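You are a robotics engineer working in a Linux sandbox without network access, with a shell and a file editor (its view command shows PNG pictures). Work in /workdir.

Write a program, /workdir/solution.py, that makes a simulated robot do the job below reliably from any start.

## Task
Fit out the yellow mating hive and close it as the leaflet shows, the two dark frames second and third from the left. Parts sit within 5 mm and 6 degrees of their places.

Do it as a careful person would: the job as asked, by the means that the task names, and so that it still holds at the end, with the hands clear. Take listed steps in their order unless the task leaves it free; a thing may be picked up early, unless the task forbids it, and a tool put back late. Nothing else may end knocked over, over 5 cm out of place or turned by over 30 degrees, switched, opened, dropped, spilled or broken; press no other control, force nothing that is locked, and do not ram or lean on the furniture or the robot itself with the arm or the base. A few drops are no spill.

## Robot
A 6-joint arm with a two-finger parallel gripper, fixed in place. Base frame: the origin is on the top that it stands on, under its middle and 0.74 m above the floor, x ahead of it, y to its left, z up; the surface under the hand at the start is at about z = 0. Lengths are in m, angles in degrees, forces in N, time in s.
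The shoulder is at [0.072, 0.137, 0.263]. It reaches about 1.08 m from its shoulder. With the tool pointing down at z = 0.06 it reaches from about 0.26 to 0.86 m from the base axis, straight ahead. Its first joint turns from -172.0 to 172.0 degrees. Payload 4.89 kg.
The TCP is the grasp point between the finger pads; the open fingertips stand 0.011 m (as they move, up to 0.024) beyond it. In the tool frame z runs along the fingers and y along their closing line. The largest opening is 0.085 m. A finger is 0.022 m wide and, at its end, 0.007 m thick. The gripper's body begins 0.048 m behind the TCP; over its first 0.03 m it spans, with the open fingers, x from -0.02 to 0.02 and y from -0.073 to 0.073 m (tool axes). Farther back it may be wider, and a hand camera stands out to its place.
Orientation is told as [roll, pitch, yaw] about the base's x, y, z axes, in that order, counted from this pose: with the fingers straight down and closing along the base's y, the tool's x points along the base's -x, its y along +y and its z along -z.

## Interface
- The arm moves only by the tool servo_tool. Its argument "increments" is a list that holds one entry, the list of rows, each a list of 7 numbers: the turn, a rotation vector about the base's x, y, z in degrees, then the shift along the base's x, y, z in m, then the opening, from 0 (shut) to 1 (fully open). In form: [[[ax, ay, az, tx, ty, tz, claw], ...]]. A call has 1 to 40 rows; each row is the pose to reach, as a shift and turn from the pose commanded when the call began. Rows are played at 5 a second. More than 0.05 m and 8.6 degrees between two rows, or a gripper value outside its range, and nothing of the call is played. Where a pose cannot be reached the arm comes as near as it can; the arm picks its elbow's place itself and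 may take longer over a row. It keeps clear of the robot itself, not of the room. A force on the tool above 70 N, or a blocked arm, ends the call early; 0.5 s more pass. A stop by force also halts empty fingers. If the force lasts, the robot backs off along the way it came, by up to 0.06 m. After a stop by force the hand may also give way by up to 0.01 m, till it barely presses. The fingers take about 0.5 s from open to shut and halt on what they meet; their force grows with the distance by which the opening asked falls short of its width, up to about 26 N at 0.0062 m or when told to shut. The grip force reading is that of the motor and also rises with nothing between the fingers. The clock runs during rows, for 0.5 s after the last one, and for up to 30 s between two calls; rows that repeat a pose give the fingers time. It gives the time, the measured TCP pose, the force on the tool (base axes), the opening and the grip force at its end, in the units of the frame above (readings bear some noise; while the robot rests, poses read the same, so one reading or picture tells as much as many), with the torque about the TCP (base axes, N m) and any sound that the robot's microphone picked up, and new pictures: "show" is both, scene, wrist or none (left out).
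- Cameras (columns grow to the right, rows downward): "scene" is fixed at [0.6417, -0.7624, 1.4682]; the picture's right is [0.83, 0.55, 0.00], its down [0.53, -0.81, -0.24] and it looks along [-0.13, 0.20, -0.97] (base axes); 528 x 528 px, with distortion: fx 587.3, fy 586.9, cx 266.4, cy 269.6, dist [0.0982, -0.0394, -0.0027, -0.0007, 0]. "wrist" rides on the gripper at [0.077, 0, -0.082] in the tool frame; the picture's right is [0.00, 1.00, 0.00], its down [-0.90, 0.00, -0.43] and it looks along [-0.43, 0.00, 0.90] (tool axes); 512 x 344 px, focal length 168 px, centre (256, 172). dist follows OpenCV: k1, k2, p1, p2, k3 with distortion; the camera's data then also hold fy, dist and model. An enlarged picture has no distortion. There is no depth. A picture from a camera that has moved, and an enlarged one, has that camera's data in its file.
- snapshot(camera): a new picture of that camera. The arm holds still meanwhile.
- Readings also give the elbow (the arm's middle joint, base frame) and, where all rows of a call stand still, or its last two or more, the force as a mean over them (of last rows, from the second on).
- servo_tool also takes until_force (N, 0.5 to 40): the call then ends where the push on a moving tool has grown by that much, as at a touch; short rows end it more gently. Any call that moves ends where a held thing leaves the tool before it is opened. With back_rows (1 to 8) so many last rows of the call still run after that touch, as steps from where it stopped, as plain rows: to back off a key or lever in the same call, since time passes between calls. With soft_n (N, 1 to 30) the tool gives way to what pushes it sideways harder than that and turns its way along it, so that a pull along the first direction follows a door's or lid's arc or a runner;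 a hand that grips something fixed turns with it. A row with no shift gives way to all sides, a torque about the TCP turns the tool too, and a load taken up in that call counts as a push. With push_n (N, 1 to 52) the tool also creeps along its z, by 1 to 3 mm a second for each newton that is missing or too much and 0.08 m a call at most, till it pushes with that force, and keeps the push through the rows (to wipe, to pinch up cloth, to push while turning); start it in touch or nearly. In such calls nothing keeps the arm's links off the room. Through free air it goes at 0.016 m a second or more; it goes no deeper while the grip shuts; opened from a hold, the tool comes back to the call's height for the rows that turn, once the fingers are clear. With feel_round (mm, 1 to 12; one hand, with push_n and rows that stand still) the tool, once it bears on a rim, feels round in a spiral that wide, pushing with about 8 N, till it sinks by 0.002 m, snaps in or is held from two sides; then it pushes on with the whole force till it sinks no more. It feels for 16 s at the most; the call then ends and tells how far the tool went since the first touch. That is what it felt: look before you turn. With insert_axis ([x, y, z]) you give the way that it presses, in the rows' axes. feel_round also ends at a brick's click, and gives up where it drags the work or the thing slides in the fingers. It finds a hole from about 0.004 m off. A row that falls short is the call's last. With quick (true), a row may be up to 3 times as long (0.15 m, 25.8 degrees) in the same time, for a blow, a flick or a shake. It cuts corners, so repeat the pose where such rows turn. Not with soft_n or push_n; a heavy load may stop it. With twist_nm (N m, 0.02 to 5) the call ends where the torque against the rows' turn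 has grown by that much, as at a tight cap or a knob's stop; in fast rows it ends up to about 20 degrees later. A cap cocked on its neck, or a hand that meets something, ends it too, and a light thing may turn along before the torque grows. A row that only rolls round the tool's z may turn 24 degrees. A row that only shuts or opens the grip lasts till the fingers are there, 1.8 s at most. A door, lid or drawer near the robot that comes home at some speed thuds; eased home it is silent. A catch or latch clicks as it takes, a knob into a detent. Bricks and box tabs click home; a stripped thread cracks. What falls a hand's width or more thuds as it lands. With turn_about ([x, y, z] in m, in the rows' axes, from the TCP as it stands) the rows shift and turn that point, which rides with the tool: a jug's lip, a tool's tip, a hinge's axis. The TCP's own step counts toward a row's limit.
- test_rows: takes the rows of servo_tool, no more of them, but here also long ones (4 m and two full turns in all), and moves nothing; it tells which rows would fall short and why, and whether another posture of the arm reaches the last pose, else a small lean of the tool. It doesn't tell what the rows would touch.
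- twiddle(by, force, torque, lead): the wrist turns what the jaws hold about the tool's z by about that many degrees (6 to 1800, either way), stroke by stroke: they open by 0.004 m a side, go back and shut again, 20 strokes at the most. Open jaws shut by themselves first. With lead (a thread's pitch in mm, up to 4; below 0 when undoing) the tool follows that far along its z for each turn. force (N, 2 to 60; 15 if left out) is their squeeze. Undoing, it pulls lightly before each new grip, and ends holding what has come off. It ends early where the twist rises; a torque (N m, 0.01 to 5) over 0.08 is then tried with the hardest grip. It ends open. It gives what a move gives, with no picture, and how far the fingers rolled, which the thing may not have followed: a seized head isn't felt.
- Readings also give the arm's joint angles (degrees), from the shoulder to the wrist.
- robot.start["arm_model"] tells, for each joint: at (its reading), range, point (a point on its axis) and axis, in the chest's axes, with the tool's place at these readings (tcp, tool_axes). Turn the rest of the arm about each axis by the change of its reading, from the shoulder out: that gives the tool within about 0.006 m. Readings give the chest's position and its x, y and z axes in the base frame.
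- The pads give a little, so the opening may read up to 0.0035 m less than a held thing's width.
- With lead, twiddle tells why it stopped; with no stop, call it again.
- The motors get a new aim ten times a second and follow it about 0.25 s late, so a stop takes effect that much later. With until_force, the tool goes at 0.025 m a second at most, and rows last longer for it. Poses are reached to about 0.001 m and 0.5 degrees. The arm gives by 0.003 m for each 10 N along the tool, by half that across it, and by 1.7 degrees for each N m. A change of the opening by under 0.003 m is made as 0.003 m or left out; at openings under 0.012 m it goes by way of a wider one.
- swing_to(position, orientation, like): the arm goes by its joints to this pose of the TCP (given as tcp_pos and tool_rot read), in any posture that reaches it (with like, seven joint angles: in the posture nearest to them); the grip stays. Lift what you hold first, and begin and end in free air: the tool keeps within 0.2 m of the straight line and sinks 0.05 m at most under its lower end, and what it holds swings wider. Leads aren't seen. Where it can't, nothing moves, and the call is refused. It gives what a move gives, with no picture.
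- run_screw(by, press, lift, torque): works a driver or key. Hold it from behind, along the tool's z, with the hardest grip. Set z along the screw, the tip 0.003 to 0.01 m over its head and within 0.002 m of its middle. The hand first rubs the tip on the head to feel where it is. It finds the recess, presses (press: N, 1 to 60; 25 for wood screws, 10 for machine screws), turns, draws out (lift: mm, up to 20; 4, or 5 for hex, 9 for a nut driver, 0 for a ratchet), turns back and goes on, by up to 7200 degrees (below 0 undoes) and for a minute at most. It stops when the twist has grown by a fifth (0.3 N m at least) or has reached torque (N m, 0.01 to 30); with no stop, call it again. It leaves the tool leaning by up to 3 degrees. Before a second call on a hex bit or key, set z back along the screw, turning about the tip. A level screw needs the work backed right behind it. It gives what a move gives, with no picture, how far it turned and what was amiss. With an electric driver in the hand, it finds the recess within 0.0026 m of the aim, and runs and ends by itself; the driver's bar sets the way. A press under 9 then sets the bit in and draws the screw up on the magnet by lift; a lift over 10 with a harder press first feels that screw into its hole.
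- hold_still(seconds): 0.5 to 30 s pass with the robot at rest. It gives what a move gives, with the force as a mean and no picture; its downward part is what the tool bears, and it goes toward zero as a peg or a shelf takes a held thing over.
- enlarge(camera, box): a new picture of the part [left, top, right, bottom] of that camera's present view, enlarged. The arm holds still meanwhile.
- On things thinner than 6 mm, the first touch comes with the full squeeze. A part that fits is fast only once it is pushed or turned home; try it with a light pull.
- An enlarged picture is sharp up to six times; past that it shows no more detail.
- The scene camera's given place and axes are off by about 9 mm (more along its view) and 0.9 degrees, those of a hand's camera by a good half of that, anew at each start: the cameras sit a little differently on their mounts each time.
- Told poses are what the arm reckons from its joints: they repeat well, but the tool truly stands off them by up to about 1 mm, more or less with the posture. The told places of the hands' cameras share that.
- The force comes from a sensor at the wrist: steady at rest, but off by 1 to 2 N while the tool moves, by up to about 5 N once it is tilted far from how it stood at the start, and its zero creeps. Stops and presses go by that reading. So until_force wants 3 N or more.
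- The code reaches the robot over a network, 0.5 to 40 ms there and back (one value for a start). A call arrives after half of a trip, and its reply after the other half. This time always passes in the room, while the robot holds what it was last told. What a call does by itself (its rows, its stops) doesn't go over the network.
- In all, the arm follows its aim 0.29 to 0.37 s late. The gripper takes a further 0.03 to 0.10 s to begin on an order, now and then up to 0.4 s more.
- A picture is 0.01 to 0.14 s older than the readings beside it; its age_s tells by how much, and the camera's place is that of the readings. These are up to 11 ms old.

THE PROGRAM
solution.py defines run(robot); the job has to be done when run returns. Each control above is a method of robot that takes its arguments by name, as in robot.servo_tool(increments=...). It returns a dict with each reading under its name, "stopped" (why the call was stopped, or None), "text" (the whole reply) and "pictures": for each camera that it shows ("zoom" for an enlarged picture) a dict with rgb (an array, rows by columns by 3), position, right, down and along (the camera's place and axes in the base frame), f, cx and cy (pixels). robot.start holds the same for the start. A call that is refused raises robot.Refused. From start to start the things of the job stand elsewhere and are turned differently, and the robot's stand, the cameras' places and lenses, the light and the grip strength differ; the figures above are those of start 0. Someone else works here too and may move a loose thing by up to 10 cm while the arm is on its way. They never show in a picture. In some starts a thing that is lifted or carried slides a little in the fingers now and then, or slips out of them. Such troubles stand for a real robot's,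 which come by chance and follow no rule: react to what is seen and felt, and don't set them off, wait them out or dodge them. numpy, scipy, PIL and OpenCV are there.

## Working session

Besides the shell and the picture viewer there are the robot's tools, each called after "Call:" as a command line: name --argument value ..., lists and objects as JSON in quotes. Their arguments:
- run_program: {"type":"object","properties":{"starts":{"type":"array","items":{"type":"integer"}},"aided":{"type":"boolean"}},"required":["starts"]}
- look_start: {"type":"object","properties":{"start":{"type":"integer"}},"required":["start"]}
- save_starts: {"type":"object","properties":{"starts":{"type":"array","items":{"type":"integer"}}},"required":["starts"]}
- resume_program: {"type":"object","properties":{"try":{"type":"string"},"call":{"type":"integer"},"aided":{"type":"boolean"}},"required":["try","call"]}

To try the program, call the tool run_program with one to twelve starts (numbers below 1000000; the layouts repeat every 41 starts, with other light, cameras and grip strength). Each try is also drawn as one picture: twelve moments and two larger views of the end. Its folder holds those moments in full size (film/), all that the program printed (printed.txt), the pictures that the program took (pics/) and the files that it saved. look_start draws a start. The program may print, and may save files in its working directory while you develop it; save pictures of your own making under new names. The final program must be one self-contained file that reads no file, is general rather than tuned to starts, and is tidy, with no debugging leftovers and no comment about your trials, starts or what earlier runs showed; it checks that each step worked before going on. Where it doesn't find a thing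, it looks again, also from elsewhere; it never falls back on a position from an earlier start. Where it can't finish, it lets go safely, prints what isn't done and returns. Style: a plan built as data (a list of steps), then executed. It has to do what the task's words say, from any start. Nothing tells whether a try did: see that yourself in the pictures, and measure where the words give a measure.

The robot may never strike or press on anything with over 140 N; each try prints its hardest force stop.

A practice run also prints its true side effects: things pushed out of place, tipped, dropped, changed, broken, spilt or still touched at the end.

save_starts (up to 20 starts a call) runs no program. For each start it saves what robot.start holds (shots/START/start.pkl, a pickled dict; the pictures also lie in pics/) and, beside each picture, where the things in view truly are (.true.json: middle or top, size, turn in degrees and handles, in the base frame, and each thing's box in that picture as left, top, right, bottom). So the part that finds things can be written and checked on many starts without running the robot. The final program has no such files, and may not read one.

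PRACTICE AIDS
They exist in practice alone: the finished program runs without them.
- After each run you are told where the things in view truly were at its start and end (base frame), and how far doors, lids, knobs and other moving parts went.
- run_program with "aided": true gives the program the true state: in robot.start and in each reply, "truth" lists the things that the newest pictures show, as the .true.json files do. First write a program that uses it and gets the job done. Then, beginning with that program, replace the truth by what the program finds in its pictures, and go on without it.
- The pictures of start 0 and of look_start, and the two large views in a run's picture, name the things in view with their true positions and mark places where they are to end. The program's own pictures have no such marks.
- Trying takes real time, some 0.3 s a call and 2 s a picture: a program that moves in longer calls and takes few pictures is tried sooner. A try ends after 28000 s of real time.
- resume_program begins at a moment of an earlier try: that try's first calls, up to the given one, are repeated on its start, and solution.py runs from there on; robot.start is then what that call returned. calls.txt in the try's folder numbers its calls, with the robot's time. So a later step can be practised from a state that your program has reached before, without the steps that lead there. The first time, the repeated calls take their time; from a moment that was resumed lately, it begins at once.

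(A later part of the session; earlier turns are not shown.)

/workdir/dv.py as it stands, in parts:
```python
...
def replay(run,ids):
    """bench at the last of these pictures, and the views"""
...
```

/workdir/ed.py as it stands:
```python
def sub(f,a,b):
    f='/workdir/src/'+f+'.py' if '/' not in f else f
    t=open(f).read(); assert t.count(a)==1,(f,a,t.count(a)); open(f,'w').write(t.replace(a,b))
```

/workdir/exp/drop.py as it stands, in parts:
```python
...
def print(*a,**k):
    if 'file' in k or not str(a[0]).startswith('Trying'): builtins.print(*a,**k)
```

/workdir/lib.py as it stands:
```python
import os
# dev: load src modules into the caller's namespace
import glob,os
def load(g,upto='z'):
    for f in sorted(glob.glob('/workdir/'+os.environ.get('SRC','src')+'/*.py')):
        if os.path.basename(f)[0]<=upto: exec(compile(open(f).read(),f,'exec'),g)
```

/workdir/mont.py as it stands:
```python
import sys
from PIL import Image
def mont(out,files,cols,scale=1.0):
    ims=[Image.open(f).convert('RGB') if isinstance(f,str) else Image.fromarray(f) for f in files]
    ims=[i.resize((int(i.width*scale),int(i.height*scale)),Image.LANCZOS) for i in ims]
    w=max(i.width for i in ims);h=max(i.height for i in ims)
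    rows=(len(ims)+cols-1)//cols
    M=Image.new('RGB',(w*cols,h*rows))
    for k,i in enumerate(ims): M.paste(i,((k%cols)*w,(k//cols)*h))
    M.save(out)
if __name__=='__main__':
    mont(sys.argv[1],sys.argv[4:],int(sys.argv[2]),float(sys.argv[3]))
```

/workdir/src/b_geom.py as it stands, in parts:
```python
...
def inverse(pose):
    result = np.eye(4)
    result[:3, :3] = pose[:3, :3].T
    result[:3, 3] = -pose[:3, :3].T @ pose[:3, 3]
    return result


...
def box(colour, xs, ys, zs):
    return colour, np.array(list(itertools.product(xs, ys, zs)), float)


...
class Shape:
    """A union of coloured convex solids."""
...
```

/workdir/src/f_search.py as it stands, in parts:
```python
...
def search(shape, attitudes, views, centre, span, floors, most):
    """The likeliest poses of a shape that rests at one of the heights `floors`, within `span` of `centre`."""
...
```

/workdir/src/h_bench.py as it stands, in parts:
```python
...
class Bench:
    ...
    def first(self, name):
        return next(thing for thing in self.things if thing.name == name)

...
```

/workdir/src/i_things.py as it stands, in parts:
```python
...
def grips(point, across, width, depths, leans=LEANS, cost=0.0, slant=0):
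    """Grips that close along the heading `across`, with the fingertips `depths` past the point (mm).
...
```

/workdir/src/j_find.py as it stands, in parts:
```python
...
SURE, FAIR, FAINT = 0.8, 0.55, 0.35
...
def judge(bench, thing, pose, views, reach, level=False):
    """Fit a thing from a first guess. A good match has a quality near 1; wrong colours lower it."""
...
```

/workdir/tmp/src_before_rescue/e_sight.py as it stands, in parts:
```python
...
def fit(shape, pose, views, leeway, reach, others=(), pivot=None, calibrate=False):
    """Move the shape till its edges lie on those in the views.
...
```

```bash
cd /workdir && cat src/l_hands.py src/m_leaflet.py src/z_main.py
```

```text
# ---------------------------------------------------------------- taking and setting down

TOUCH = 4.0
# Where a part catches: shifts in mm, across and along the closing line, and a swing about it.
NUDGES = [(0, 0, 0), (0, 0, 0), (2.5, 0, 0), (-2.5, 0, 0), (0, 0, 4), (0, 0, -4), (0, 2, 0), (0, -2, 0)]


def go_to(bench, tool):
    joints = joints_for(tool)
    if joints is None or not bench.travel(joints):
        raise Trouble("no free way was found for the arm")


def holds(bench, width):
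    return max(width - 0.005, 0.001) < bench.arm.width < width + 0.003


def take(bench, thing, transfer):
    """Look once more from just above, reach in by feel, shut the fingers and lift."""
    arm, grip, planned = bench.arm, transfer.grip, thing.pose
    arm.opening = transfer.opening
    thing.tried_grips.append((planned @ grip.pose)[:3, 2])
    go_to(bench, backed_off(planned @ grip.pose)[-1])
    if not recognise(bench, thing, [bench.picture(thing.corners(0.03))]):
        raise Trouble(f"the {thing.name} is not where it was")
    distance, angle = thing.error(planned)
    if distance > 0.006 or angle > 6:
        thing.tried_grips.pop()
        raise Trouble(f"the {thing.name} has moved")
    tool = nearest_twin(thing, thing.pose, planned) @ grip.pose
    if arm.follow(backed_off(tool)[::-4], 0.022, until_force=TOUCH) and np.linalg.norm((arm.pose - tool)[:3, 3]) > 0.003:
        raise Trouble(f"the hand met something on its way to the {thing.name}")
    arm.set_fingers(0)
    if not holds(bench, grip.width):
        raise Trouble(f"the fingers missed the {thing.name}")
    bench.load, bench.load_pose, bench.load_width = thing, inverse(grip.pose), grip.width
    if arm.move(shift(z=transfer.rise) @ arm.pose, 0.022, until_force=12) or not holds(bench, grip.width):
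        raise Trouble(f"the {thing.name} did not come up")


def nearest_twin(thing, pose, like):
    """The pose, turned as near to `like` as the thing's symmetry allows."""
    if thing.kind.turns > 2:
        return pose @ turn("z", heading((inverse(pose) @ like)[:3, 0]))
    return min(thing.twins(pose), key=lambda twin: np.linalg.norm(rotation_between(twin, like)))


def study_load(bench, views):
    """See how the part sits between the fingers. It may have slid down, and the lopsided slide may have swung."""
    tool, load = bench.arm.pose, bench.load
    leeway = (0.3, 0.3, 0.6, 0.1, 1.0 if load.shape is SLIDE else 0.1, 0.1)
    best, *slid = [fit(load.shape, shift(z=-sag) @ tool @ bench.load_pose, views, leeway, 0.002, bench.bodies(), tool)
                   for sag in (0, 0.004, 0.008)]
    best = preferred(best, best_of(slid), 1.1)
    if best.quality > 0.3 * load.kind.plain:
        bench.load_pose = inverse(tool) @ best.pose


def line_up(bench, spot):
    """Hold the load over the spot, and see both in the same pictures."""
    arm, load = bench.arm, bench.load
    for _ in range(4):
        hover = spot.poses()[0] @ inverse(bench.load_pose)
        go_to(bench, vantage(bench, hover, spot.base))
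        here = apply(arm.pose @ bench.load_pose, load.shape.corners)
        views = [bench.picture(np.vstack([here, apply(spot.goal, load.shape.corners)]))]
        if spot.base is not None:
            views.append(bench.picture(bench.hive.corners(0.01)))
        study_load(bench, views)
        if spot.base is not None:
            if not recognise(bench, bench.hive, views):
                raise Trouble("the hive is not where it was")
            if spot.base is not bench.hive:
                spot.base.pose = judge(bench, spot.base, spot.base.pose, views, 0.002).pose
        better = spot.poses()[0] @ inverse(bench.load_pose)
        if np.linalg.norm((better - hover)[:3, 3]) < 0.006 and np.linalg.norm(rotation_between(better, hover)) < 4:
            return
    raise Trouble(f"the {load.name} could not be lined up")


def vantage(bench, hover, base):
    """The hover pose, or one beside it if the load would hide the hive."""
    if base is None or bench.load.shape.radius < 0.1 or joints_for(hover) is None:
        return hover
    room, rim = Room(bench.bodies()), apply(bench.hive.pose, HIVE.wire[HIVE.wire[:, 2] > 0.09][::5])
    options = [shift(*apply(turn("z", azimuth), (aside, 0, 0.05))) @ hover
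               for aside in (0.12, 0.16, 0.2, 0.25) for azimuth in range(0, 360, 30)]
    options.sort(key=lambda tool: np.linalg.norm((tool - hover)[:3, 3]) - min(bench.sight_of(rim, tool), 0.7) / 2)
    return next((tool for tool in options if joints_for(tool) is not None
                 and np.abs(joints_for(tool) - joints_for(hover)).max() < 60
                 and room.lets_turn(bench.arm.joints[0], joints_for(tool)[0])
                 and room.clearance(joints_for(tool), bench.carried()) > 0.02), hover)


def set_down(bench, transfer, nudges=NUDGES):
    """Lower the load by feel till it sits on its spot; where it catches, lift it and line it up anew."""
    arm, thing, spot = bench.arm, bench.load, transfer.spot
    for across, along, swing in nudges:
        line_up(bench, spot)
        grip = Grip(inverse(bench.load_pose), bench.load_width, 0)
        cost, drop = place_cost(bench, Room(bench.bodies()), grip, spot)
        if cost == np.inf and np.linalg.norm((grip.pose - transfer.grip.pose)[:3, 3]) > 0.003:
            raise Trouble(f"the {thing.name} has shifted too far in the hand")
        drop = drop if cost < np.inf else transfer.drop
        tools = [pose @ grip.pose @ turn("y", swing) for pose in spot.poses(drop)]
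        aside = apply(turn("z", heading(tools[-1][:3, 1]) - 90), (across, along, 0)) * MM
        tools = [shift(*aside) @ tool for tool in tools[:-1]] + [shift(*aside / 2) @ tools[-1]]
        if np.linalg.norm((arm.pose - tools[0])[:3, 3]) > 0.012:
            go_to(bench, tools[0])
        stopped = (arm.follow([*tools[:-1], shift(z=0.006) @ tools[-1]], 0.012, until_force=TOUCH)
                   or arm.move(shift(z=0 if drop else -0.003) @ tools[-1], 0.006, until_force=TOUCH))
        if not holds(bench, bench.load_width):
            raise Trouble(f"the {thing.name} slipped out")
        if not stopped or arm.pose[2, 3] - tools[-1][2, 3] < 0.003:
            let_go(bench)
            thing.pose = spot.goal
            return
        arm.follow([tool for tool in tools[::-1] if tool[2, 3] > arm.pose[2, 3]] or tools[:1], 0.03)
    raise Trouble(f"the {thing.name} would not go into its place")


def let_go(bench):
    arm = bench.arm
    bench.load.pose, bench.load = arm.pose @ bench.load_pose, None
    arm.set_fingers(bench.load_width + LET_GO)
    back_away(bench)


def back_away(bench):
    """Draw the hand back along its fingers, or upward where that is out of reach."""
    arm = bench.arm
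    ways = [backed_off(arm.pose)[-1], shift(z=STAND_OFF) @ arm.pose, shift(z=STAND_OFF / 2) @ arm.pose]
    arm.move(next((tool for tool in ways if joints_for(tool) is not None), arm.pose), 0.025, until_force=8)


def put_aside(bench):
    """Set the load down where it came from or at another safe place; failing that, lower it by feel where it is."""
    arm, thing = bench.arm, bench.load
    room, grip = Room(bench.bodies()), Grip(inverse(bench.load_pose), bench.load_width, 0)
    spots = rests(bench, thing) + free_spots(bench, thing, thing.kind.lying, 2)
    if lowest(thing.shape, thing.pose) < thing.kind.floor + 0.015:
        spots.insert(0, Spot(None, thing.pose, [(0, 0, 100)]))
    rated = ((spot, *place_cost(bench, room, grip, spot)) for spot in spots)
    for spot, cost, drop in itertools.islice((option for option in rated if option[1] < 6), 3):
        with contextlib.suppress(Trouble):
            return set_down(bench, Transfer(cost, grip, None, None, spot, drop), NUDGES[:2])
        if not holds(bench, bench.load_width):
            return None
    arm.move(shift(z=-lowest(thing.shape, arm.pose @ bench.load_pose)) @ arm.pose, 0.015, until_force=TOUCH)
    return let_go(bench)


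def recover(bench):
    """After trouble: put down what is still held, note where it fell if it is not, and get the hand clear."""
    arm = bench.arm
    if bench.load is not None and holds(bench, bench.load_width):
        put_aside(bench)
    if bench.load is not None:
        thing, pose = bench.load, arm.pose @ bench.load_pose
        thing.pose, bench.load = shift(z=thing.kind.floor - lowest(thing.shape, pose)) @ pose, None
    elif arm.opening < arm.width:
        arm.set_fingers(arm.width + LET_GO)
    if Room(bench.bodies()).clearance(arm.joints, bench.carried()) < 0.02:
        back_away(bench)


def sits_well(bench, thing, tolerance):
    """Check in the pictures that a part that was let go is on its spot, within so many mm and degrees."""
    spot, views = thing.spot, [bench.picture(thing.corners(0.03))]
    for last in (False, True):
        match = judge(bench, thing, spot.goal, views, 0.004, level=True)
        thing.pose = match.pose
        distance, angle = thing.error(spot.goal)
        if match.quality > (0.4 if last else 0.65) and distance < tolerance * MM and angle < tolerance + 1:
            return True
        if not last:
            views += bench.look_at(np.vstack([thing.corners(), bench.hive.corners()]), 2, bench.things, views)
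            recognise(bench, bench.hive, views[1:])
    return False


def look_hive_over(bench):
    """A feeder or crown board that has been knocked out of its place counts as loose again, with what it holds."""
    views = locate(bench, bench.hive, 3)
    for taker in [thing for thing in bench.riders(bench.hive) if thing.name in TAKERS][:1]:
        if recognise(bench, taker, views, span=0.04):
            distance, angle = taker.error(taker.spot.goal)
            if distance < 0.005 and angle < 5:
                bench.seat(taker)
            else:
                print(f"The {taker.name} has been knocked out of its place.")
                bench.unseat([thing for thing in bench.called if taker in (thing, thing.spot.base)])


def advance(bench, thing, tolerance):
    """Make one move that brings a part nearer to its spot, and seat it once it is there."""
    if thing.error(thing.spot.goal)[0] < 0.006 and sits_well(bench, thing, tolerance):
        bench.seat(thing)
        return
    carried, transfer = next_transfer(bench, thing, thing.spot)
    if carried is not thing:
        locate(bench, carried)
    take(bench, carried, transfer)
    set_down(bench, transfer)
    if carried is thing and transfer.spot.way is thing.spot.way and sits_well(bench, thing, 4):
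        bench.seat(thing)


def fit_in(bench):
    """Bring the parts that are due to their spots, trying again after trouble."""
    troubles, tries = [], itertools.count()
    while bench.due():
        if next(tries) == 12:
            raise Trouble(f"the {bench.due()[0].name} does not stay in its place")
        try:
            if troubles:
                look_hive_over(bench)
                look_round(bench, bench.due()[-1])
            for thing in bench.due()[::-1]:
                locate(bench, thing, 2 + (thing.shape is SLIDE))
            advance(bench, bench.due()[0], min(6, 4 + len(troubles)))
        except Trouble as trouble:
            recover(bench)
            troubles.append(str(trouble))
            if troubles.count(str(trouble)) == 4:
                raise
            print(f"Trying again: {trouble}.")


def install(bench, name, base, *place):
    """Bring the handiest part of that name to its place."""
    spot = Spot(bench.first(base), *place)
    loose = [thing for thing in bench.loose() if thing.name == name]
    costs = [getattr(len(loose) > 1 and best_transfer(bench, one, one.pose, [spot]), "cost", np.inf) for one in loose]
    bench.called.append(loose[np.argmin(costs)])
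    bench.called[-1].spot = spot
    fit_in(bench)


def inspect(bench):
    look_hive_over(bench)
    fit_in(bench)


# ---------------------------------------------------------------- the leaflet, which stands in the shoulder's sweep

def arm_space(bench):
    """Capsules that the shoulder and the upper arm fill, as the arm turns and reaches for the parts."""
    parts = [thing.middle - HUB for thing in bench.loose() + [bench.hive]]
    leftmost = max(heading(part) - np.degrees(np.arcsin(SIDE_STEP / np.hypot(*part[:2]))) for part in parts)
    return ([limbs([base, 0, 90, 90, 90, 0])[0] for base in range(-60, 31, 5)]
            + [limbs([leftmost + 2, lift, 30, 90, 90, 0])[1] for lift in (50, 70)])


def arm_room(space, pose):
    """The clearance of a leaflet in this pose from that space."""
    corner = apply(pose, SHEET.wire[(SHEET.wire[:, 0] < 0) & (SHEET.wire[:, 2] > 0.18)])
    return min(capsule_gap(corner, *capsule) for capsule in space)


def roomier_stance(bench, space):
    """The nearest pose out of the arm's way that the leaflet can be carried to; failing that, the roomiest."""
    leaflet, room = bench.leaflet, Room(bench.bodies(bench.leaflet))
    least = min(0.005, room.gap_to(LEAFLET, leaflet.pose, table=False) - 0.001)

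    def pose_at(x, y, yaw, share=1.0):
        return leaflet.pose @ shift(share * x, share * y) @ turn("z", share * yaw)

    def cost(option):
        return np.hypot(*option[:2]) + abs(option[2]) / 1000 - 15 * min(arm_room(space, pose_at(*option)), 0.012)

    options = itertools.product(np.arange(-0.01, 0.13, 0.005), np.arange(-0.03, 0.101, 0.01), range(-24, 9, 4))
    for option in sorted(options, key=cost):
        if all(room.gap_to(LEAFLET, shift(z=lift) @ pose_at(*option, share), table=False) > least - slack
               for share, lift, slack in ((1, 0, 0), (0.25, 0.01, 0.003), (0.5, 0.01, 0.003), (0.75, 0.01, 0.003))):
            return pose_at(*option)
    return leaflet.pose


def carry_leaflet(bench, target):
    """Lift the leaflet a little by its top edge and stand it at the target."""
    arm, leaflet = bench.arm, bench.leaflet
    room = Room(bench.bodies(leaflet))
    usable = [grip for grip in leaflet.kind.grips
              if within_reach(bench, Room(bench.bodies()), backed_off(leaflet.pose @ grip.pose)[::4])
              and within_reach(bench, room, [target @ grip.pose, leaflet.pose @ grip.pose])]
    if not usable:
        raise Trouble("the leaflet is out of reach")
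    grip = min(usable, key=lambda grip: slant_cost(leaflet.pose @ grip.pose) + abs(joints_for(leaflet.pose @ grip.pose)[5]) / 300)
    arm.opening = 0.04
    go_to(bench, backed_off(leaflet.pose @ grip.pose)[-1])
    arm.move(leaflet.pose @ grip.pose, 0.022, until_force=TOUCH)
    arm.set_fingers(0)
    if holds(bench, grip.width):
        grip = grip._replace(pose=inverse(leaflet.pose) @ arm.pose)
        arm.move(shift(z=0.01) @ arm.pose, 0.02)
        arm.move(shift(z=0.01) @ target @ grip.pose, 0.02, until_force=TOUCH + 1)
        arm.move(shift(z=(target @ grip.pose - arm.pose)[2, 3]) @ arm.pose, 0.01)
        leaflet.pose = arm.pose @ inverse(grip.pose)
    arm.set_fingers(0.04)
    back_away(bench)
    locate(bench, leaflet)


def ease_past(bench, *bases):
    """Turn the arm's base slowly to these angles, if the shoulder cannot keep clear of the leaflet on the way."""
    if not Room(bench.bodies()).lets_turn(bench.arm.joints[0], bases[0]):
        print("The shoulder has to ease past the leaflet.")
        bench.travel(upright(bench.arm.joints))
        for base in bases:
            bench.arm.swing(np.linspace(bench.arm.joints, [base, *bench.arm.joints[1:]], 60), 0.04)
        locate(bench, bench.leaflet)


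def make_room(bench):
    """Stand the leaflet back as little as lets the arm pass."""
    leaflet = bench.leaflet
    if leaflet.pose is None:
        return
    bench.leaflet_home, space = leaflet.pose, arm_space(bench)
    ease_past(bench, 45)
    locate(bench, leaflet)
    for _ in range(3):
        present = arm_room(space, leaflet.pose)
        target = leaflet.pose if present > 0.005 else roomier_stance(bench, space)
        if arm_room(space, target) < present + 0.003:
            break
        carry_leaflet(bench, target)
    ease_past(bench, -60, 45)


def restore_leaflet(bench):
    for _ in range(3):
        if bench.leaflet_home is None:
            return
        distance, angle = bench.leaflet.error(bench.leaflet_home)
        if distance < 0.025 and angle < 18:
            return
        locate(bench, bench.leaflet)
        carry_leaflet(bench, bench.leaflet_home)


def stand_clear(bench):
    bench.arm.opening = FULL_OPENING
    bench.travel(upright(bench.arm.joints))


# ---------------------------------------------------------------- the plan

def hang(name, notch):
    return install, name, "hive", at(notch, 0, RIM_Z - KINDS[name].shape.solids[0][:, 2].min() / MM), [(0, 0, 100)], 4


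# Each step: what it does, the function, and its arguments. A part's place is given in the frame of the
# thing that takes it, with the way there.
PLAN = [
    ("find the hive and its parts", survey),
    ("make room for the arm", make_room),
    ("take stock", take_stock),
    ("put the entrance slide in its guides", install, "entrance slide", "hive", at(ENTRANCE_X, -63.6, FLOOR_Z),
     [(0, -12, 100), (0, -10, 48), (0, -0.4, 42)], 14),
    ("stand the feeder at the right end", install, "feeder", "hive", at(FEEDER_X, 0, FLOOR_Z), [(0, 0, 118)]),
    ("put a candy block in the feeder's front half", install, "candy block", "feeder", at(0.5, -26, 4), [(0, 0, 115)], 6, -3.3),
    ("put a candy block in the feeder's back half", install, "candy block", "feeder", at(0.5, 26, 4), [(0, 0, 115)], 6, -3.3),
    ("see that the feeder has kept its place", inspect),
    ("hang the excluder beside the feeder", *hang("excluder", EXCLUDER_NOTCH)),
    ("hang a dark frame second from the left", *hang("dark frame", NOTCHES[1])),
    ("hang a dark frame third from the left", *hang("dark frame", NOTCHES[2])),
    ("hang a pale frame first from the left", *hang("pale frame", NOTCHES[0])),
    ("hang a pale frame fourth from the left", *hang("pale frame", NOTCHES[3])),
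    ("hang a pale frame fifth from the left", *hang("pale frame", NOTCHES[4])),
    ("lay the crown board on, its big hole over the feeder", install, "crown board", "hive", at(0, 0, LEDGE_Z + 0.7), [(0, 0, 25)]),
    ("put the cork in the big hole", install, "cork", "crown board", at(BIG_HOLE_X, 0, 2), [(0, 0, 18)]),
    ("hang the queen cage in the small hole", install, "queen cage", "crown board", at(SMALL_HOLE_X, 0, -36), [(0, 0, 54)]),
    ("put the roof on", install, "roof", "hive", at(0, 0, 98.5), [(0, 0, 50)]),
]
TIDY_UP = [
    ("put down what is still held", recover),
    ("put the leaflet back", restore_leaflet),
    ("take the hand clear", stand_clear),
]


def execute(bench, steps):
    """Take the steps in their order, up to one that fails."""
    for number, (_, action, *arguments) in enumerate(steps):
        try:
            action(bench, *arguments)
        except Exception as trouble:
            print(f"Stopped: {trouble}. Not done: {'; '.join(step[0] for step in steps[number:])}.")
            return False
    return True


def run(robot):
    bench = Bench(robot)
    if all([execute(bench, PLAN)] + [execute(bench, [step]) for step in TIDY_UP]):
        print("The hive is fitted out and closed.")
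```

```bash
cd /workdir && cat vw.py ed.py build.py t48.py && ls runs | tail -20 && cat exp/log.py
```

```text
# vw.py RUN id id ... : contact sheet of logged pictures (id with 'o' suffix: overlay of believed poses)
from dv import *
ims=[]
for a in sys.argv[2:]:
    b,V=replay(sys.argv[1],[int(a.rstrip('o'))]); v=V[0]
    im=v.rgb.copy()
    if a.endswith('o'):
        B=b.bodies()+([(b.load.shape,b.arm.pose@b.load_pose)] if b.load else []); im=cv2.resize(overlay(v,B,2),tuple(v.size),interpolation=cv2.INTER_AREA)
    im=cv2.resize(im,(512,344)); cv2.putText(im,a,(4,16),0,0.55,(255,0,255),2); ims.append(im)
sheet(ims,3 if len(ims)!=4 else 2)
def sub(f,a,b):
    f='/workdir/src/'+f+'.py' if '/' not in f else f
    t=open(f).read(); assert t.count(a)==1,(f,a,t.count(a)); open(f,'w').write(t.replace(a,b))
# build.py [tail.py ...]: src modules (+ dev tails) -> solution.py
import glob,sys
txt=''.join(open(f).read() for f in sorted(glob.glob('/workdir/src/*.py')))
for f in sys.argv[1:]: txt+='\n\n'+open(f).read()
open('/workdir/solution.py','w').write(txt); compile(txt,'solution.py','exec'); print(txt.count('\n'),'lines')
# judge() qualities on logged looks; argv: src dir, scale, runs
import sys,os; SRC=sys.argv[1]; os.environ['SRC']=SRC
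from dv import *
import dv
K=float(sys.argv[2]); Q={}
for r in sys.argv[3:]:
    def rp(ids):
        b,V=replay(r,ids)
        for v in V: v.rgb=np.clip(v.rgb*K+0.5,0,255).astype(np.uint8)
        return b,V
    mp=dv.make_palette; dv.make_palette=lambda g:None
    n=int(re.search(r'recognise hive \[(\d+),',open(f'runs/{r}/log.txt').read().split('take stock')[1]).group(1))
    b,V=rp(list(range(8))+list(range(n,n+4))); dv.make_palette=mp; t0=time.time(); b.camera.balance(V); pal=b.camera.palette; dt=time.time()-t0; dv.make_palette=lambda g:None
    q={}
    for l in open(f'runs/{r}/log.txt').read().split('STEP 3')[1].split('\n'):
        m=re.search(r' recognise (.*?) \[([\d, ]+)\] \w+ q \[.*?\] \[(.*?)\]',l)
        if not m: continue
        b,V=rp([int(x) for x in m.group(2).split(',')]); b.camera.palette=pal
        mid=np.array(m.group(3).split(),float)*MM; t=min([t for t in b.known() if t.name==m.group(1)],key=lambda t:np.linalg.norm(t.middle-mid))
        if np.linalg.norm(t.middle-mid)>0.004 or t.seat is not None: continue
        q.setdefault(t.name,[]).append(judge(b,t,t.pose,V,0.005).quality)
    dv.make_palette=mp; dv._runs.clear()
    print('%-12s'%r,' '.join('%s %.2f/%.2f'%(k.replace('entrance ','').replace('queen ','')[:4],np.mean(v),np.min(v)) for k,v in sorted(q.items())),'%.1fs'%dt,flush=True)
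023_start21
023_start22
024_start17
025_start17
026_start17
027_start17
028_start0
028_start23
028_start24
028_start25
028_start5
028_start8
029_start24
030_start0
031_start24
031_start26
031_start53
031_start54
031_start55
031_start56
# ---- dev tail: logging
import pickle as _pk, time as _tm, traceback as _tb
_KN={'mating hive body':'hive','pale wax frame':'pale frame','dark comb frame':'dark frame','bee candy block':'candy block','entrance slide':'entrance slide','hive feeder':'feeder','queen excluder':'excluder','crown board':'crown board','queen cage':'queen cage','feed hole cork':'cork','hive roof':'roof','mating hive leaflet':'leaflet'}
class _D: n=0; t=0.0; truth={}; views=[]; states=[]; t0=_tm.time(); f=None; bench=None; gains=None; resume=None; stop=None; last=None; cap=4000
def _log(*a):
    print('%4d %5.0f %5.0f'%(_D.n,_D.t,_tm.time()-_D.t0),*a,file=_D.f,flush=True)
def _f(a,k=1,p=1): return '['+' '.join(('%.'+str(p)+'f')%(x*k) for x in np.ravel(a))+']'
def _note_truth(r):
    new={}
    for t in r.get('truth') or []:
        if t['name'] in _KN and 'centre' in t: new.setdefault(_KN[t['name']],[]).append(t)
    if r.get('pictures') or _D.n==0:
        for n,ts in new.items():
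            old=[o for o in _D.truth.get(n,[]) if all(np.linalg.norm(np.subtract(o['centre'],t['centre']))>0.01 for t in ts)]
            for t in ts:
                t['n']=_D.n; b=_D.bench
                if b and _D.truth.get(n) and not (b.load and b.load.name==n):
                    o=min(_D.truth[n],key=lambda o:np.linalg.norm(np.subtract(o['centre'],t['centre']))); d=np.subtract(t['centre'],o['centre'])
                    if np.linalg.norm(d)>0.004 and _D.last!=n: _log(' MOVED',n,_f(d,1e3,0),'yaw',o.get('yaw'),t.get('yaw'),'tilt',t.get('tilt'),'since',o['n'])
            _D.truth[n]=(ts+old)[:KINDS[n].count+(KINDS[n].count>1)]
def _err(thing,pose=None):
    pose=thing.pose if pose is None else pose
    ts=_D.truth.get(thing.name)
    if not ts or pose is None: return ''
    m=apply(pose,thing.shape.middle); t=min(ts,key=lambda t:np.linalg.norm(m-t['centre']))
    per=360/thing.kind.turns
    dy=(heading(pose[:3,0])-t.get('yaw',np.nan)+per/2)%per-per/2
    return 'err%s%s dyaw %.1f tilt %.1f/%.1f'%('' if t['n']>=_D.n-1 else '(old)',_f(m-t['centre'],1e3),dy if thing.kind.turns<3 else 0,angle_between(pose[:3,2],(0,0,1)),t.get('tilt',np.nan))
class _Robot:
    def __init__(s,r): s.r=r; s.start=r.start; s.Refused=r.Refused; _note_truth(r.start)
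    def __getattr__(s,name):
        def call(**k):
            _D.n+=1
            if _tm.time()-_D.t0>_D.cap: raise RuntimeError('dev time cap')
            r=getattr(s.r,name)(**k); _D.t=r.get('time',_D.t); _note_truth(r)
            if name=='servo_tool':
                rows=np.array(k['increments'][0]); g={a:b for a,b in k.items() if a!='increments'}
                odd=[l for l in r['text'].split('\n') if not l.startswith('stopped') and any(w in l.lower() for w in ('sound','heard','leant','short','left the','slid','thud','click'))]
                _log('   servo',len(rows),_f(rows[-1,3:6],1e3,0),g or '','z %.1f'%(r['tcp_pos'][2]*1e3),'F',_f(r['ft_force']),'w %.1f g %.0f'%(r['grip_width']*1e3,r['grasp_force']),'STOP '+str(r['stopped']) if r.get('stopped') else '',*odd)
            return r
        return call
def _wrap(name,after=None,before=None,owner=None):
    old=getattr(owner,name) if owner else globals()[name]
    def new(*a,**k):
        if before: before(*a,**k)
        t=_tm.time(); r=old(*a,**k)
        if after: after(r,_tm.time()-t,*a,**k)
        return r
    if owner: setattr(owner,name,new)
    else: globals()[name]=new
def _state(b):
    return dict(n=_D.n,things=[(t.name,t.pose,t.seat) for t in b.things],homes=[t.home for t in b.things],called=[b.things.index(t) for t in b.called],corr=b.camera.correction.copy(),gains=_D.gains,home=b.leaflet_home,opening=b.arm.opening,
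                load=b.things.index(b.load) if b.load else None,load_pose=b.load_pose,load_width=b.load_width,tool=b.arm.pose,joints=b.arm.joints,width=b.arm.width,focal=b.camera.focal)
def _pic(v,dt,b,*a,**k):
    v.id=len(_D.views)
    _D.views.append(dict(png=cv2.imencode('.png',v.rgb)[1],f=v.focal,centre=v.centre,mount=v.mount,state=_state(b),truth={n:list(t) for n,t in _D.truth.items()}))
    _log('  pic',v.id,'zoom %.1f'%(v.focal/b.camera.focal),'eye',_f(v.mount[:3,3],1e3,0))
_wrap('picture',_pic,owner=Bench)
_wrap('make_palette',lambda r,dt,g:setattr(_D,'gains',g))
_Q=[]
_wrap('judge',lambda r,dt,*a,**k:_Q.append(r.quality))
_wrap('recognise',lambda r,dt,b,t,views,*a,**k:_log(' recognise',t.name,[v.id for v in views],r,'q',_f(_Q[:1]+sorted(_Q[1:])[::-1][:3],1,2),_f(t.middle,1e3,0) if t.pose is not None else None,_err(t),'%.0fs'%dt),lambda *a,**k:_Q.clear())
_F=[]
_wrap('fit',lambda r,dt,*a,**k:_F.append(r.quality))
_wrap('study_load',lambda r,dt,b,views:_log(' load',b.load.name,[v.id for v in views],'q',_f(_F[:1]+sorted(_F[1:])[::-1][:1],1,2),'moved',_f(apply(b.load_pose,b.load.shape.middle)-apply(_D.lp,b.load.shape.middle),1e3),_f(rotation_between(_D.lp,b.load_pose)),_err(b.load,b.arm.pose@b.load_pose)),lambda b,v:(_F.clear(),setattr(_D,'lp',b.load_pose)))
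_wrap('calibrate',lambda r,dt,b,*v:_log(' calibrate',_f(b.camera.correction[:3],1e3),_f(np.degrees(b.camera.correction[3:]),1,2),_err(b.hive)))
def _tr(r,dt,b,t,spot):
    c,tr=r; sl=lambda T:angle_between(T[:3,2],(0,0,-1))
    _log(' transfer',c.name,'to',tr.spot.base and tr.spot.base.name,'final' if tr.spot.way is spot.way else 'REST','cost %.1f lean %d,%d width %.1f open %.1f rise %d drop %d'%(tr.cost,sl(c.pose@tr.grip.pose),sl(tr.spot.goal@tr.grip.pose),tr.grip.width*1e3,tr.opening*1e3,tr.rise*1e3,tr.drop*1e3),'grip',_f(tr.grip.pose[:3,3],1e3),'%.0fs'%dt)
_wrap('next_transfer',_tr)
_wrap('take',None,lambda b,t,*a:setattr(_D,'last',t.name))
for _n in ('take','set_down','line_up','let_go','recover','locate','carry_leaflet','look_hive_over'):
    _wrap(_n,None,lambda b,*a,_n=_n,**k:_log(' >',_n,getattr(a[0],'name','') if a else ''))
_wrap('sits_well',lambda r,dt,b,t,tol:_log(' sits_well',t.name,r,'q',_f(_Q[-1:],1,2),'off',_f(t.error(t.spot.goal)[0],1e3),'%.1f'%t.error(t.spot.goal)[1],_err(t)))
_ti=Trouble.__init__
Trouble.__init__=lambda s,*a:(_ti(s,*a),_log(' TROUBLE',*a) if 'does not stay' not in a[0] else None)[0]
def run(robot):
    _D.f=open('log.txt','w'); robot=_Robot(robot); first=0
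    if _D.resume:
        S=_pk.loads(_D.resume); robot.start=dict(robot.start,pictures=dict(wrist=dict(rgb=np.zeros((344,512,3)),f=S['focal']))); _D.n=S['n']; first=S['step']
    b=_D.bench=Bench(robot)
    if _D.resume:
        for t,(n,p,s) in zip(b.things,S['things']): t.pose,t.seat=p,s
        for t,h in zip(b.things,S['homes']): t.home=h
        for i,st in zip(S['called'],[s for s in PLAN if s[1].__name__=='install']): b.things[i].spot=Spot(b.first(st[3]),*st[4:]); b.called.append(b.things[i])
        b.redraw_hive()
        b.camera.correction=S['corr']; b.camera.palette=make_palette(S['gains']); b.leaflet_home=S['home']; b.arm.opening=S['opening']
    def marked(i,st):
        def act(b,*a):
            if _D.stop is not None and i>=_D.stop and i<len(PLAN): raise Trouble('dev stop')
            _D.states.append(dict(_state(b),step=i)); _log('STEP',i,st[0]); globals()[st[1].__name__](b,*a)
        return (st[0],act,*st[2:])
    try:
        done=execute(b,[marked(i,s) for i,s in enumerate(PLAN)][first:])
        if execute(b,[marked(i+len(PLAN),s) for i,s in enumerate(TIDY_UP)]) and done: print('ALL DONE')
    except Exception: print(_tb.format_exc()[-900:])
    finally:
        _pk.dump((_D.views,_D.states),open('log.pkl','wb')); print('calls',_D.n,'pics',len(_D.views),'robot s %.0f real s %.0f'%(_D.t,_tm.time()-_D.t0))
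```

```bash
cd /workdir && python vw.py 031_start26 118o 118 && cat shots/0/pics/*wrist.true.json | python -c "
import json,sys
d=json.load(sys.stdin)
for t in (d if isinstance(d,list) else d.get('things',d)):
    if 'crown' in json.dumps(t): print(t)
"
```

```text
{'name': 'crown board', 'centre': [0.643, -0.524, 0.019], 'size': [0.24, 0.115, 0.022], 'yaw': -161.0, 'tilt': 0, 'foot_top_z': [0.008, 0.03], 'box': [0, 117, 67, 182]}
```

View /workdir/tmp/a.png

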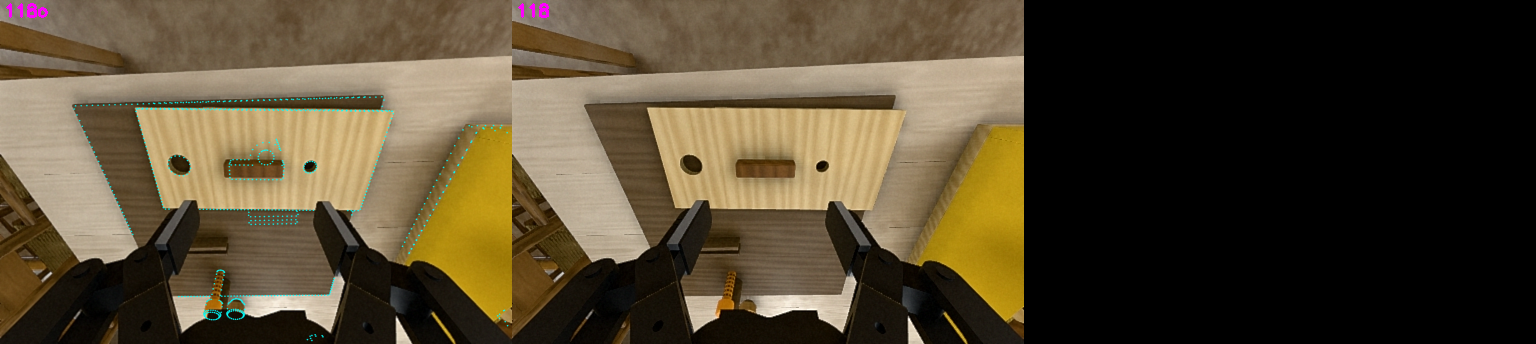

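```bash
cd /workdir && cat dv.py && cat > t53.py <<'E'
# measure the crown's handle ends: fit variants on logged looks of several runs
from dv import *
for r in sys.argv[1:]:
    for l in open(f'runs/{r}/log.txt'):
        m=re.search(r' recognise crown board \[([\d, ]+)\] True',l)
        if not m: continue
        ids=[int(x) for x in m.group(1).split(',')]
        if len(ids)!=2: continue
        b,V=replay(r,ids); t=b.first('crown board')
        pose=judge(b,t,t.pose,V,0.004,level=True).pose
        out=[]
        for xs in ((-26,34),(-20,34),(-20,40),(-23,37)):
            H=Shape([box('brown',xs,(-8,8),(8,22))])
            m2=fit(H,pose,V,(0.01,)*6,0.001); m3=fit(H,pose,V,(3,3,0.01,0.01,0.01,0.01),0.003)
            out.append('%s q %.2f d %s'%(xs,m2.quality,((inverse(pose)@m3.pose)[:2,3]*1e3).round(1)))
        print(r,ids,*out,sep=' | ')
E
python t53.py 031_start26 031_start24 031_start55 028_start0
```

```text
# dev helpers on top of src
import lib,pickle,glob,json,time,sys; lib.load(globals())
from mont import mont
np.set_printoptions(precision=3,suppress=True,linewidth=160)
NAMES={'mating hive body':HIVE,'pale wax frame':PALE_FRAME,'dark comb frame':DARK_FRAME,'bee candy block':CANDY,'entrance slide':SLIDE,'hive feeder':FEEDER,'queen excluder':EXCLUDER,'crown board':CROWN,'queen cage':CAGE,'feed hole cork':CORK,'hive roof':ROOF,'mating hive leaflet':LEAFLET}
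def tpose(t):
    sh=NAMES[t['name']]
    return shift(*t['centre'])@turn('z',t['yaw'])@turn('x',t['tilt'] if 'slide' in t['name'] else 0)@shift(*-sh.middle)
def tool(l):
    T=shift(*l['tcp']); T[:3,:3]=Rotation.from_euler('xyz',l['rot'],degrees=True).as_matrix()@np.diag([-1.,1,-1]); return T
def getviews(s,cam):
    L=pickle.load(open(f'runs/007_start{s}/log.pkl','rb'))
    V=[]
    for l in L[2:]:
        v=View(l['pic'],cam,[(hand(l['width']),tool(l))]); v.tag=l['tag']; v.truth=l['truth']; V.append(v)
    cam.balance(V[:3])
    tr=[t for t in L[0]['truth'] if t['name'] in NAMES]
    for l in L[1:]:
        for n in NAMES:
            a=[t for t in l['truth'] if t['name']==n]
            if len(a)>sum(t['name']==n for t in tr): tr=[t for t in tr if t['name']!=n]+a
    return V,tr
def overlay(v,bodies,k=2,crop=None):
    im=cv2.resize(v.rgb,None,fx=k,fy=k,interpolation=cv2.INTER_CUBIC)
    for i,(sh,T) in enumerate(bodies):
        P=visible_edges(v,sh,T,[b for j,b in enumerate(bodies) if j!=i])[0]
        for q in v.project(apply(T,P)): cv2.circle(im,tuple(np.round(((q+0.5)*k-0.5)*8).astype(int)),7,(0,255,255),-1,cv2.LINE_AA,3)
    return im
def labels(v,bodies,st=2):
    U,W=np.meshgrid(np.arange(0,v.size[0],st),np.arange(0,v.size[1],st)); px=np.column_stack([U.ravel(),W.ravel()])
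    rays=unit(np.column_stack([(px-v.centre)/v.focal,np.ones(len(px))]))@v.pose[:3,:3].T; o=v.pose[:3,3]
    best=np.full(len(px),np.inf); lab=np.full(len(px),-1); who=np.full(len(px),-1); up=np.zeros(len(px))
    for i,(sh,T) in enumerate(list(bodies)+v.foreground):
        near=np.where(np.linalg.norm(np.cross(rays,apply(T,sh.middle)-o),axis=1)<sh.radius)[0]
        for a in range(0,len(near),5000):
            n=near[a:a+5000]; r,f=sh.cast(apply(inverse(T),o),rays[n]@T[:3,:3]); ok=r<best[n]
            best[n[ok]]=r[ok]; lab[n[ok]]=sh.colours[f[ok]]; who[n[ok]]=i; up[n[ok]]=sh.planes[f[ok],:3]@T[2,:3]
    G=o+rays*(-o[2]/np.minimum(rays[:,2],-1e-6))[:,None]
    return lab.reshape(U.shape),who.reshape(U.shape),up.reshape(U.shape),G.reshape(*U.shape,3),v.rgb[::st,::st]
import re
def survey(s,run='011'):
    L,tr=pickle.load(open(f'runs/{run}_start{s}/log.pkl','rb')); cam=Camera(L[0]["pic"])
    V=[View(l['pic'],cam,[(hand(0.085),l['tool']),(STAND,np.eye(4)),(UPPER_LIMB,arm_frames(l['q'])[1])]) for l in L]; cam.balance(V)
    return V,[t for t in tr if t['name'] in NAMES],L
KN={'mating hive body':'hive','pale wax frame':'pale frame','dark comb frame':'dark frame','bee candy block':'candy block','entrance slide':'entrance slide','hive feeder':'feeder','queen excluder':'excluder','crown board':'crown board','queen cage':'queen cage','feed hole cork':'cork','hive roof':'roof','mating hive leaflet':'leaflet'}
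def truth_bench(s):
    st=pickle.load(open(f'shots/{s}/start.pkl','rb'))
    class Rb: start=st
    b=Bench(Rb()); T=json.load(open(glob.glob(f'shots/{s}/pics/*scene.true.json')[0])); T=T if isinstance(T,list) else T['things']
    for t in T:
        if t['name'] in KN:
            th=[x for x in b.things if x.name==KN[t['name']] and x.pose is None][0]; th.pose=tpose(t)
    ex=b.first('excluder').pose; b.first('frame rack').pose=shift(*ex[:2,3])@turn('z',heading(ex[:3,0]))@shift(0.0225)
    # board: guess from the parts that stand on it
    on=[x.middle[:2] for x in b.things if x.name in('feeder','candy block','queen cage','crown board')]
    a=45 if s not in(0,8) else 0
    b.first('parts board').pose=shift(*(np.mean(on,0)+[0.02,0]))@turn('z',a); b.first('parts board').shape=Shape([box("dark", (-149, 149), (-159.6, 159.6), (0, 8))])
    return b
_runs={}; __all__=None; del __all__
def runlog(run):
    if run not in _runs: _runs[run]=pickle.load(open(f'runs/{run}/log.pkl','rb'))
    return _runs[run]
def bench_of(S):
    class Rb: start=dict(pictures=dict(wrist=dict(rgb=np.zeros((344,512,3)),f=S['focal'])),grip_width=S['width'],tcp_pos=[0,0,0],tool_rot=[0,0,0],**{'joint angles':np.insert(S['joints'],2,0)})
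    b=Bench(Rb()); b.arm.pose=S['tool']; b.arm.opening=S['opening']
    for n,p,s in S['things']:
        t=[t for t in b.things if t.name==n and not hasattr(t,'_set')][0]; t._set=1; t.pose,t.seat=p,s
    b.hive.looks=joined([(HIVE,np.eye(4))]+[(t.shape,t.seat) for t in b.things if t.seat is not None])
    b.camera.correction=S['corr'].copy()
    for t,h in zip(b.things,S.get('homes',[])): t.home=h
    for i,st in zip(S.get('called',[]),[s for s in PLAN if s[1].__name__=='install']): b.things[i].spot=Spot(b.first(st[3]),*st[4:]); b.called.append(b.things[i])
    if S['gains'] is not None: b.camera.palette=make_palette(S['gains'])
    b.load=None if S['load'] is None else b.things[S['load']]; b.load_pose,b.load_width=S['load_pose'],S['load_width']; b.leaflet_home=S['home']
    return b
def replay(run,ids):
    """bench at the last of these pictures, and the views"""
    L=runlog(run)[0]; b=bench_of(L[ids[-1]]['state']); V=[]
    for i in ids:
        l=L[i]; S=l['state']; fg=[(hand(S['opening'] if S['load'] is None else max(S['width'],0)),S['tool'])]
        if S['load'] is not None: fg.append((KINDS[S['things'][S['load']][0]].shape,S['tool']@S['load_pose']))
        m=l['mount']; v=View(dict(rgb=cv2.imdecode(l['png'],1),f=l['f'],cx=l['centre'][0]+.5,cy=l['centre'][1]+.5,position=m[:3,3],right=m[:3,0],down=m[:3,1],along=m[:3,2]),b.camera,fg+[(STAND,np.eye(4)),(UPPER_LIMB,arm_frames(S['joints'])[1])])
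        v.truth=l['truth']; v.id=i; V.append(v)
    return b,V
def sheet(ims,cols=3,out='tmp/a.png'):
    ims=list(ims); ims+=[np.zeros_like(ims[0])]*(-len(ims)%cols)
    cv2.imwrite(out,np.vstack([np.hstack(ims[i:i+cols]) for i in range(0,len(ims),cols)])[:,:,::-1])
031_start26 | [116, 117] | (-26, 34) q 0.35 d [ 5.9 -0.1] | (-20, 34) q 0.47 d [ 0.5 -0.1] | (-20, 40) q 0.53 d [-0.  -0.1] | (-23, 37) q 0.37 d [ 2.9 -0.1]
031_start26 | [122, 123] | (-26, 34) q 0.33 d [5.8 0.1] | (-20, 34) q 0.41 d [0.8 0.2] | (-20, 40) q 0.43 d [-0.1  0.1] | (-23, 37) q 0.34 d [2.9 0.1]
031_start26 | [128, 129] | (-26, 34) q 0.32 d [6.2 0.2] | (-20, 34) q 0.46 d [0.8 0.2] | (-20, 40) q 0.47 d [0.2 0.2] | (-23, 37) q 0.32 d [3.2 0.2]
031_start26 | [134, 135] | (-26, 34) q 0.33 d [ 6.2 -0.1] | (-20, 34) q 0.45 d [ 0.6 -0. ] | (-20, 40) q 0.47 d [ 0.2 -0.1] | (-23, 37) q 0.35 d [ 3.2 -0.1]
031_start24 | [84, 85] | (-26, 34) q 0.40 d [5.9 0.2] | (-20, 34) q 0.52 d [ 0.8 -0. ] | (-20, 40) q 0.52 d [-0.   0.2] | (-23, 37) q 0.44 d [3.  0.2]
031_start55 | [101, 102] | (-26, 34) q 0.32 d [5.8 0.1] | (-20, 34) q 0.43 d [1.  0.1] | (-20, 40) q 0.44 d [-0.2  0.1] | (-23, 37) q 0.35 d [2.8 0.1]
028_start0 | [96, 97] | (-26, 34) q 0.31 d [ 5.9 -0. ] | (-20, 34) q 0.43 d [ 0.6 -0. ] | (-20, 40) q 0.49 d [-0. -0.] | (-23, 37) q 0.33 d [ 3. -0.]
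```

```bash
cd /workdir && cat > tmp/e62.py <<'E'
from ed import sub
sub('d_shapes','box("brown", (-20, 34), (-8, 8), (8, 22))','box("brown", (-20, 40), (-8, 8), (8, 22))')
sub('i_things','grips((7, 0, 22), 0, 54,','grips((10, 0, 22), 0, 60,')
sub('c_colours','"comb": (1.0, [(31, 16, 0), (73, 51, 13)]),','"comb": (1.0, [(28, 15, 0), (45, 27, 0), (69, 43, 4), (85, 60, 21)]),')
sub('c_colours','"wax": (1.6, [(71, 55, 3), (132, 105, 17), (173, 143, 50)]),','"wax": (1.6, [(59, 42, 1), (115, 93, 12), (130, 108, 25), (147, 125, 46), (166, 147, 71)]),')
sub('c_colours','"yellow": (1.5, [(82, 58, 1), (140, 108, 6), (190, 152, 20), (230, 192, 48)]),','"yellow": (1.7, [(88, 66, 1), (124, 96, 3), (171, 139, 17), (205, 169, 34), (235, 196, 48)]),')
sub('c_colours','[(28, 33, 30), (70, 76, 76)','[(17, 19, 12), (70, 76, 76)')
sub('c_colours','[(80, 14, 2), (148, 39, 21), (173, 54, 40), (186, 91, 86)]','[(80, 14, 2), (148, 39, 21), (177, 49, 34), (186, 91, 86)]')
sub('c_colours','[(48, 22, 0), (135, 86, 9), (209, 133, 19), (250, 170, 35)]','[(48, 22, 0), (135, 86, 7), (197, 125, 13), (250, 170, 35)]')
sub('j_find','fair = FAIR if thing.seat is None else FAINT','fair = FAIR if thing.seat is None and bench.load is None else FAINT')
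E
rm -rf tmp/src_old2; cp -r src tmp/src_old2; PYTHONPATH=. python tmp/e62.py && cat lib.py && for s in tmp/src_old2 src; do python t48.py $s 1 031_start53 031_start56 023_start20 028_start0 031_start55 028_start25; done
```

```text
import os
# dev: load src modules into the caller's namespace
import glob,os
def load(g,upto='z'):
    for f in sorted(glob.glob('/workdir/'+os.environ.get('SRC','src')+'/*.py')):
        if os.path.basename(f)[0]<=upto: exec(compile(open(f).read(),f,'exec'),g)
031_start53  cand 1.00/0.87 crow 1.22/1.22 dark 1.53/1.24 slid 1.28/1.18 excl 1.45/1.30 feed 1.21/1.07 hive 1.26/1.02 pale 1.26/1.10 cage 0.98/0.98 1.8s
031_start56  cand 1.05/0.86 cork 1.08/1.04 crow 1.20/1.18 dark 1.58/1.38 slid 1.20/1.12 excl 1.41/1.36 feed 0.97/0.86 hive 1.07/0.53 pale 1.40/1.12 cage 1.04/0.88 roof 1.18/1.10 1.7s
023_start20  cand 1.02/0.83 cork 0.98/0.97 crow 1.15/1.15 dark 1.30/1.16 slid 1.10/1.05 excl 1.31/1.28 feed 1.15/1.14 hive 1.20/0.84 leaf 1.06/1.05 pale 1.18/1.03 cage 0.74/0.70 roof 1.18/1.14 1.3s
028_start0   cand 1.08/0.87 cork 1.12/0.97 crow 1.22/1.21 dark 1.49/1.30 slid 1.08/0.95 excl 1.39/1.35 feed 1.31/1.29 hive 1.32/0.87 pale 1.27/1.06 cage 0.79/0.75 roof 1.16/1.15 1.2s
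031_start55  cand 1.18/1.06 cork 1.07/1.05 crow 1.21/1.17 dark 1.60/1.44 slid 1.32/1.26 excl 1.40/1.31 feed 1.14/1.06 hive 1.19/0.71 pale 1.41/1.15 cage 0.95/0.93 roof 1.21/1.19 1.3s
028_start25  cand 1.15/0.90 cork 1.05/1.02 crow 1.23/1.20 dark 1.38/1.00 slid 1.17/1.16 excl 1.41/1.25 feed 1.28/1.26 hive 1.26/1.03 leaf 1.19/1.14 pale 1.41/1.11 cage 0.95/0.91 roof 1.17/1.08 1.1s
031_start53  cand 1.00/0.87 crow 1.21/1.21 dark 1.55/1.28 slid 1.28/1.17 excl 1.34/1.19 feed 1.21/1.08 hive 1.34/1.09 pale 1.24/1.08 cage 0.95/0.95 1.3s
031_start56  cand 1.04/0.86 cork 1.08/1.05 crow 1.19/1.16 dark 1.59/1.40 slid 1.20/1.12 excl 1.24/1.22 feed 0.97/0.86 hive 1.22/0.64 pale 1.37/1.08 cage 1.03/0.87 roof 1.18/1.09 1.0s
023_start20  cand 1.02/0.83 cork 0.98/0.97 crow 1.13/1.12 dark 1.31/1.17 slid 1.10/1.05 excl 1.21/1.20 feed 1.16/1.15 hive 1.26/0.90 leaf 1.06/1.04 pale 1.15/1.01 cage 0.75/0.69 roof 1.17/1.14 0.8s
028_start0   cand 1.08/0.88 cork 1.12/0.96 crow 1.21/1.18 dark 1.51/1.34 slid 1.09/0.96 excl 1.25/1.24 feed 1.31/1.29 hive 1.38/0.89 pale 1.23/1.01 cage 0.78/0.74 roof 1.16/1.14 0.9s
031_start55  cand 1.18/1.06 cork 1.06/1.04 crow 1.20/1.17 dark 1.62/1.46 slid 1.32/1.26 excl 1.28/1.27 feed 1.15/1.07 hive 1.34/0.82 pale 1.40/1.14 cage 0.91/0.90 roof 1.21/1.18 1.0s
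028_start25  cand 1.15/0.89 cork 1.05/1.03 crow 1.21/1.18 dark 1.38/1.00 slid 1.16/1.16 excl 1.31/1.22 feed 1.28/1.26 hive 1.35/1.10 leaf 1.19/1.14 pale 1.39/1.08 cage 0.92/0.89 roof 1.17/1.08 0.9s
```

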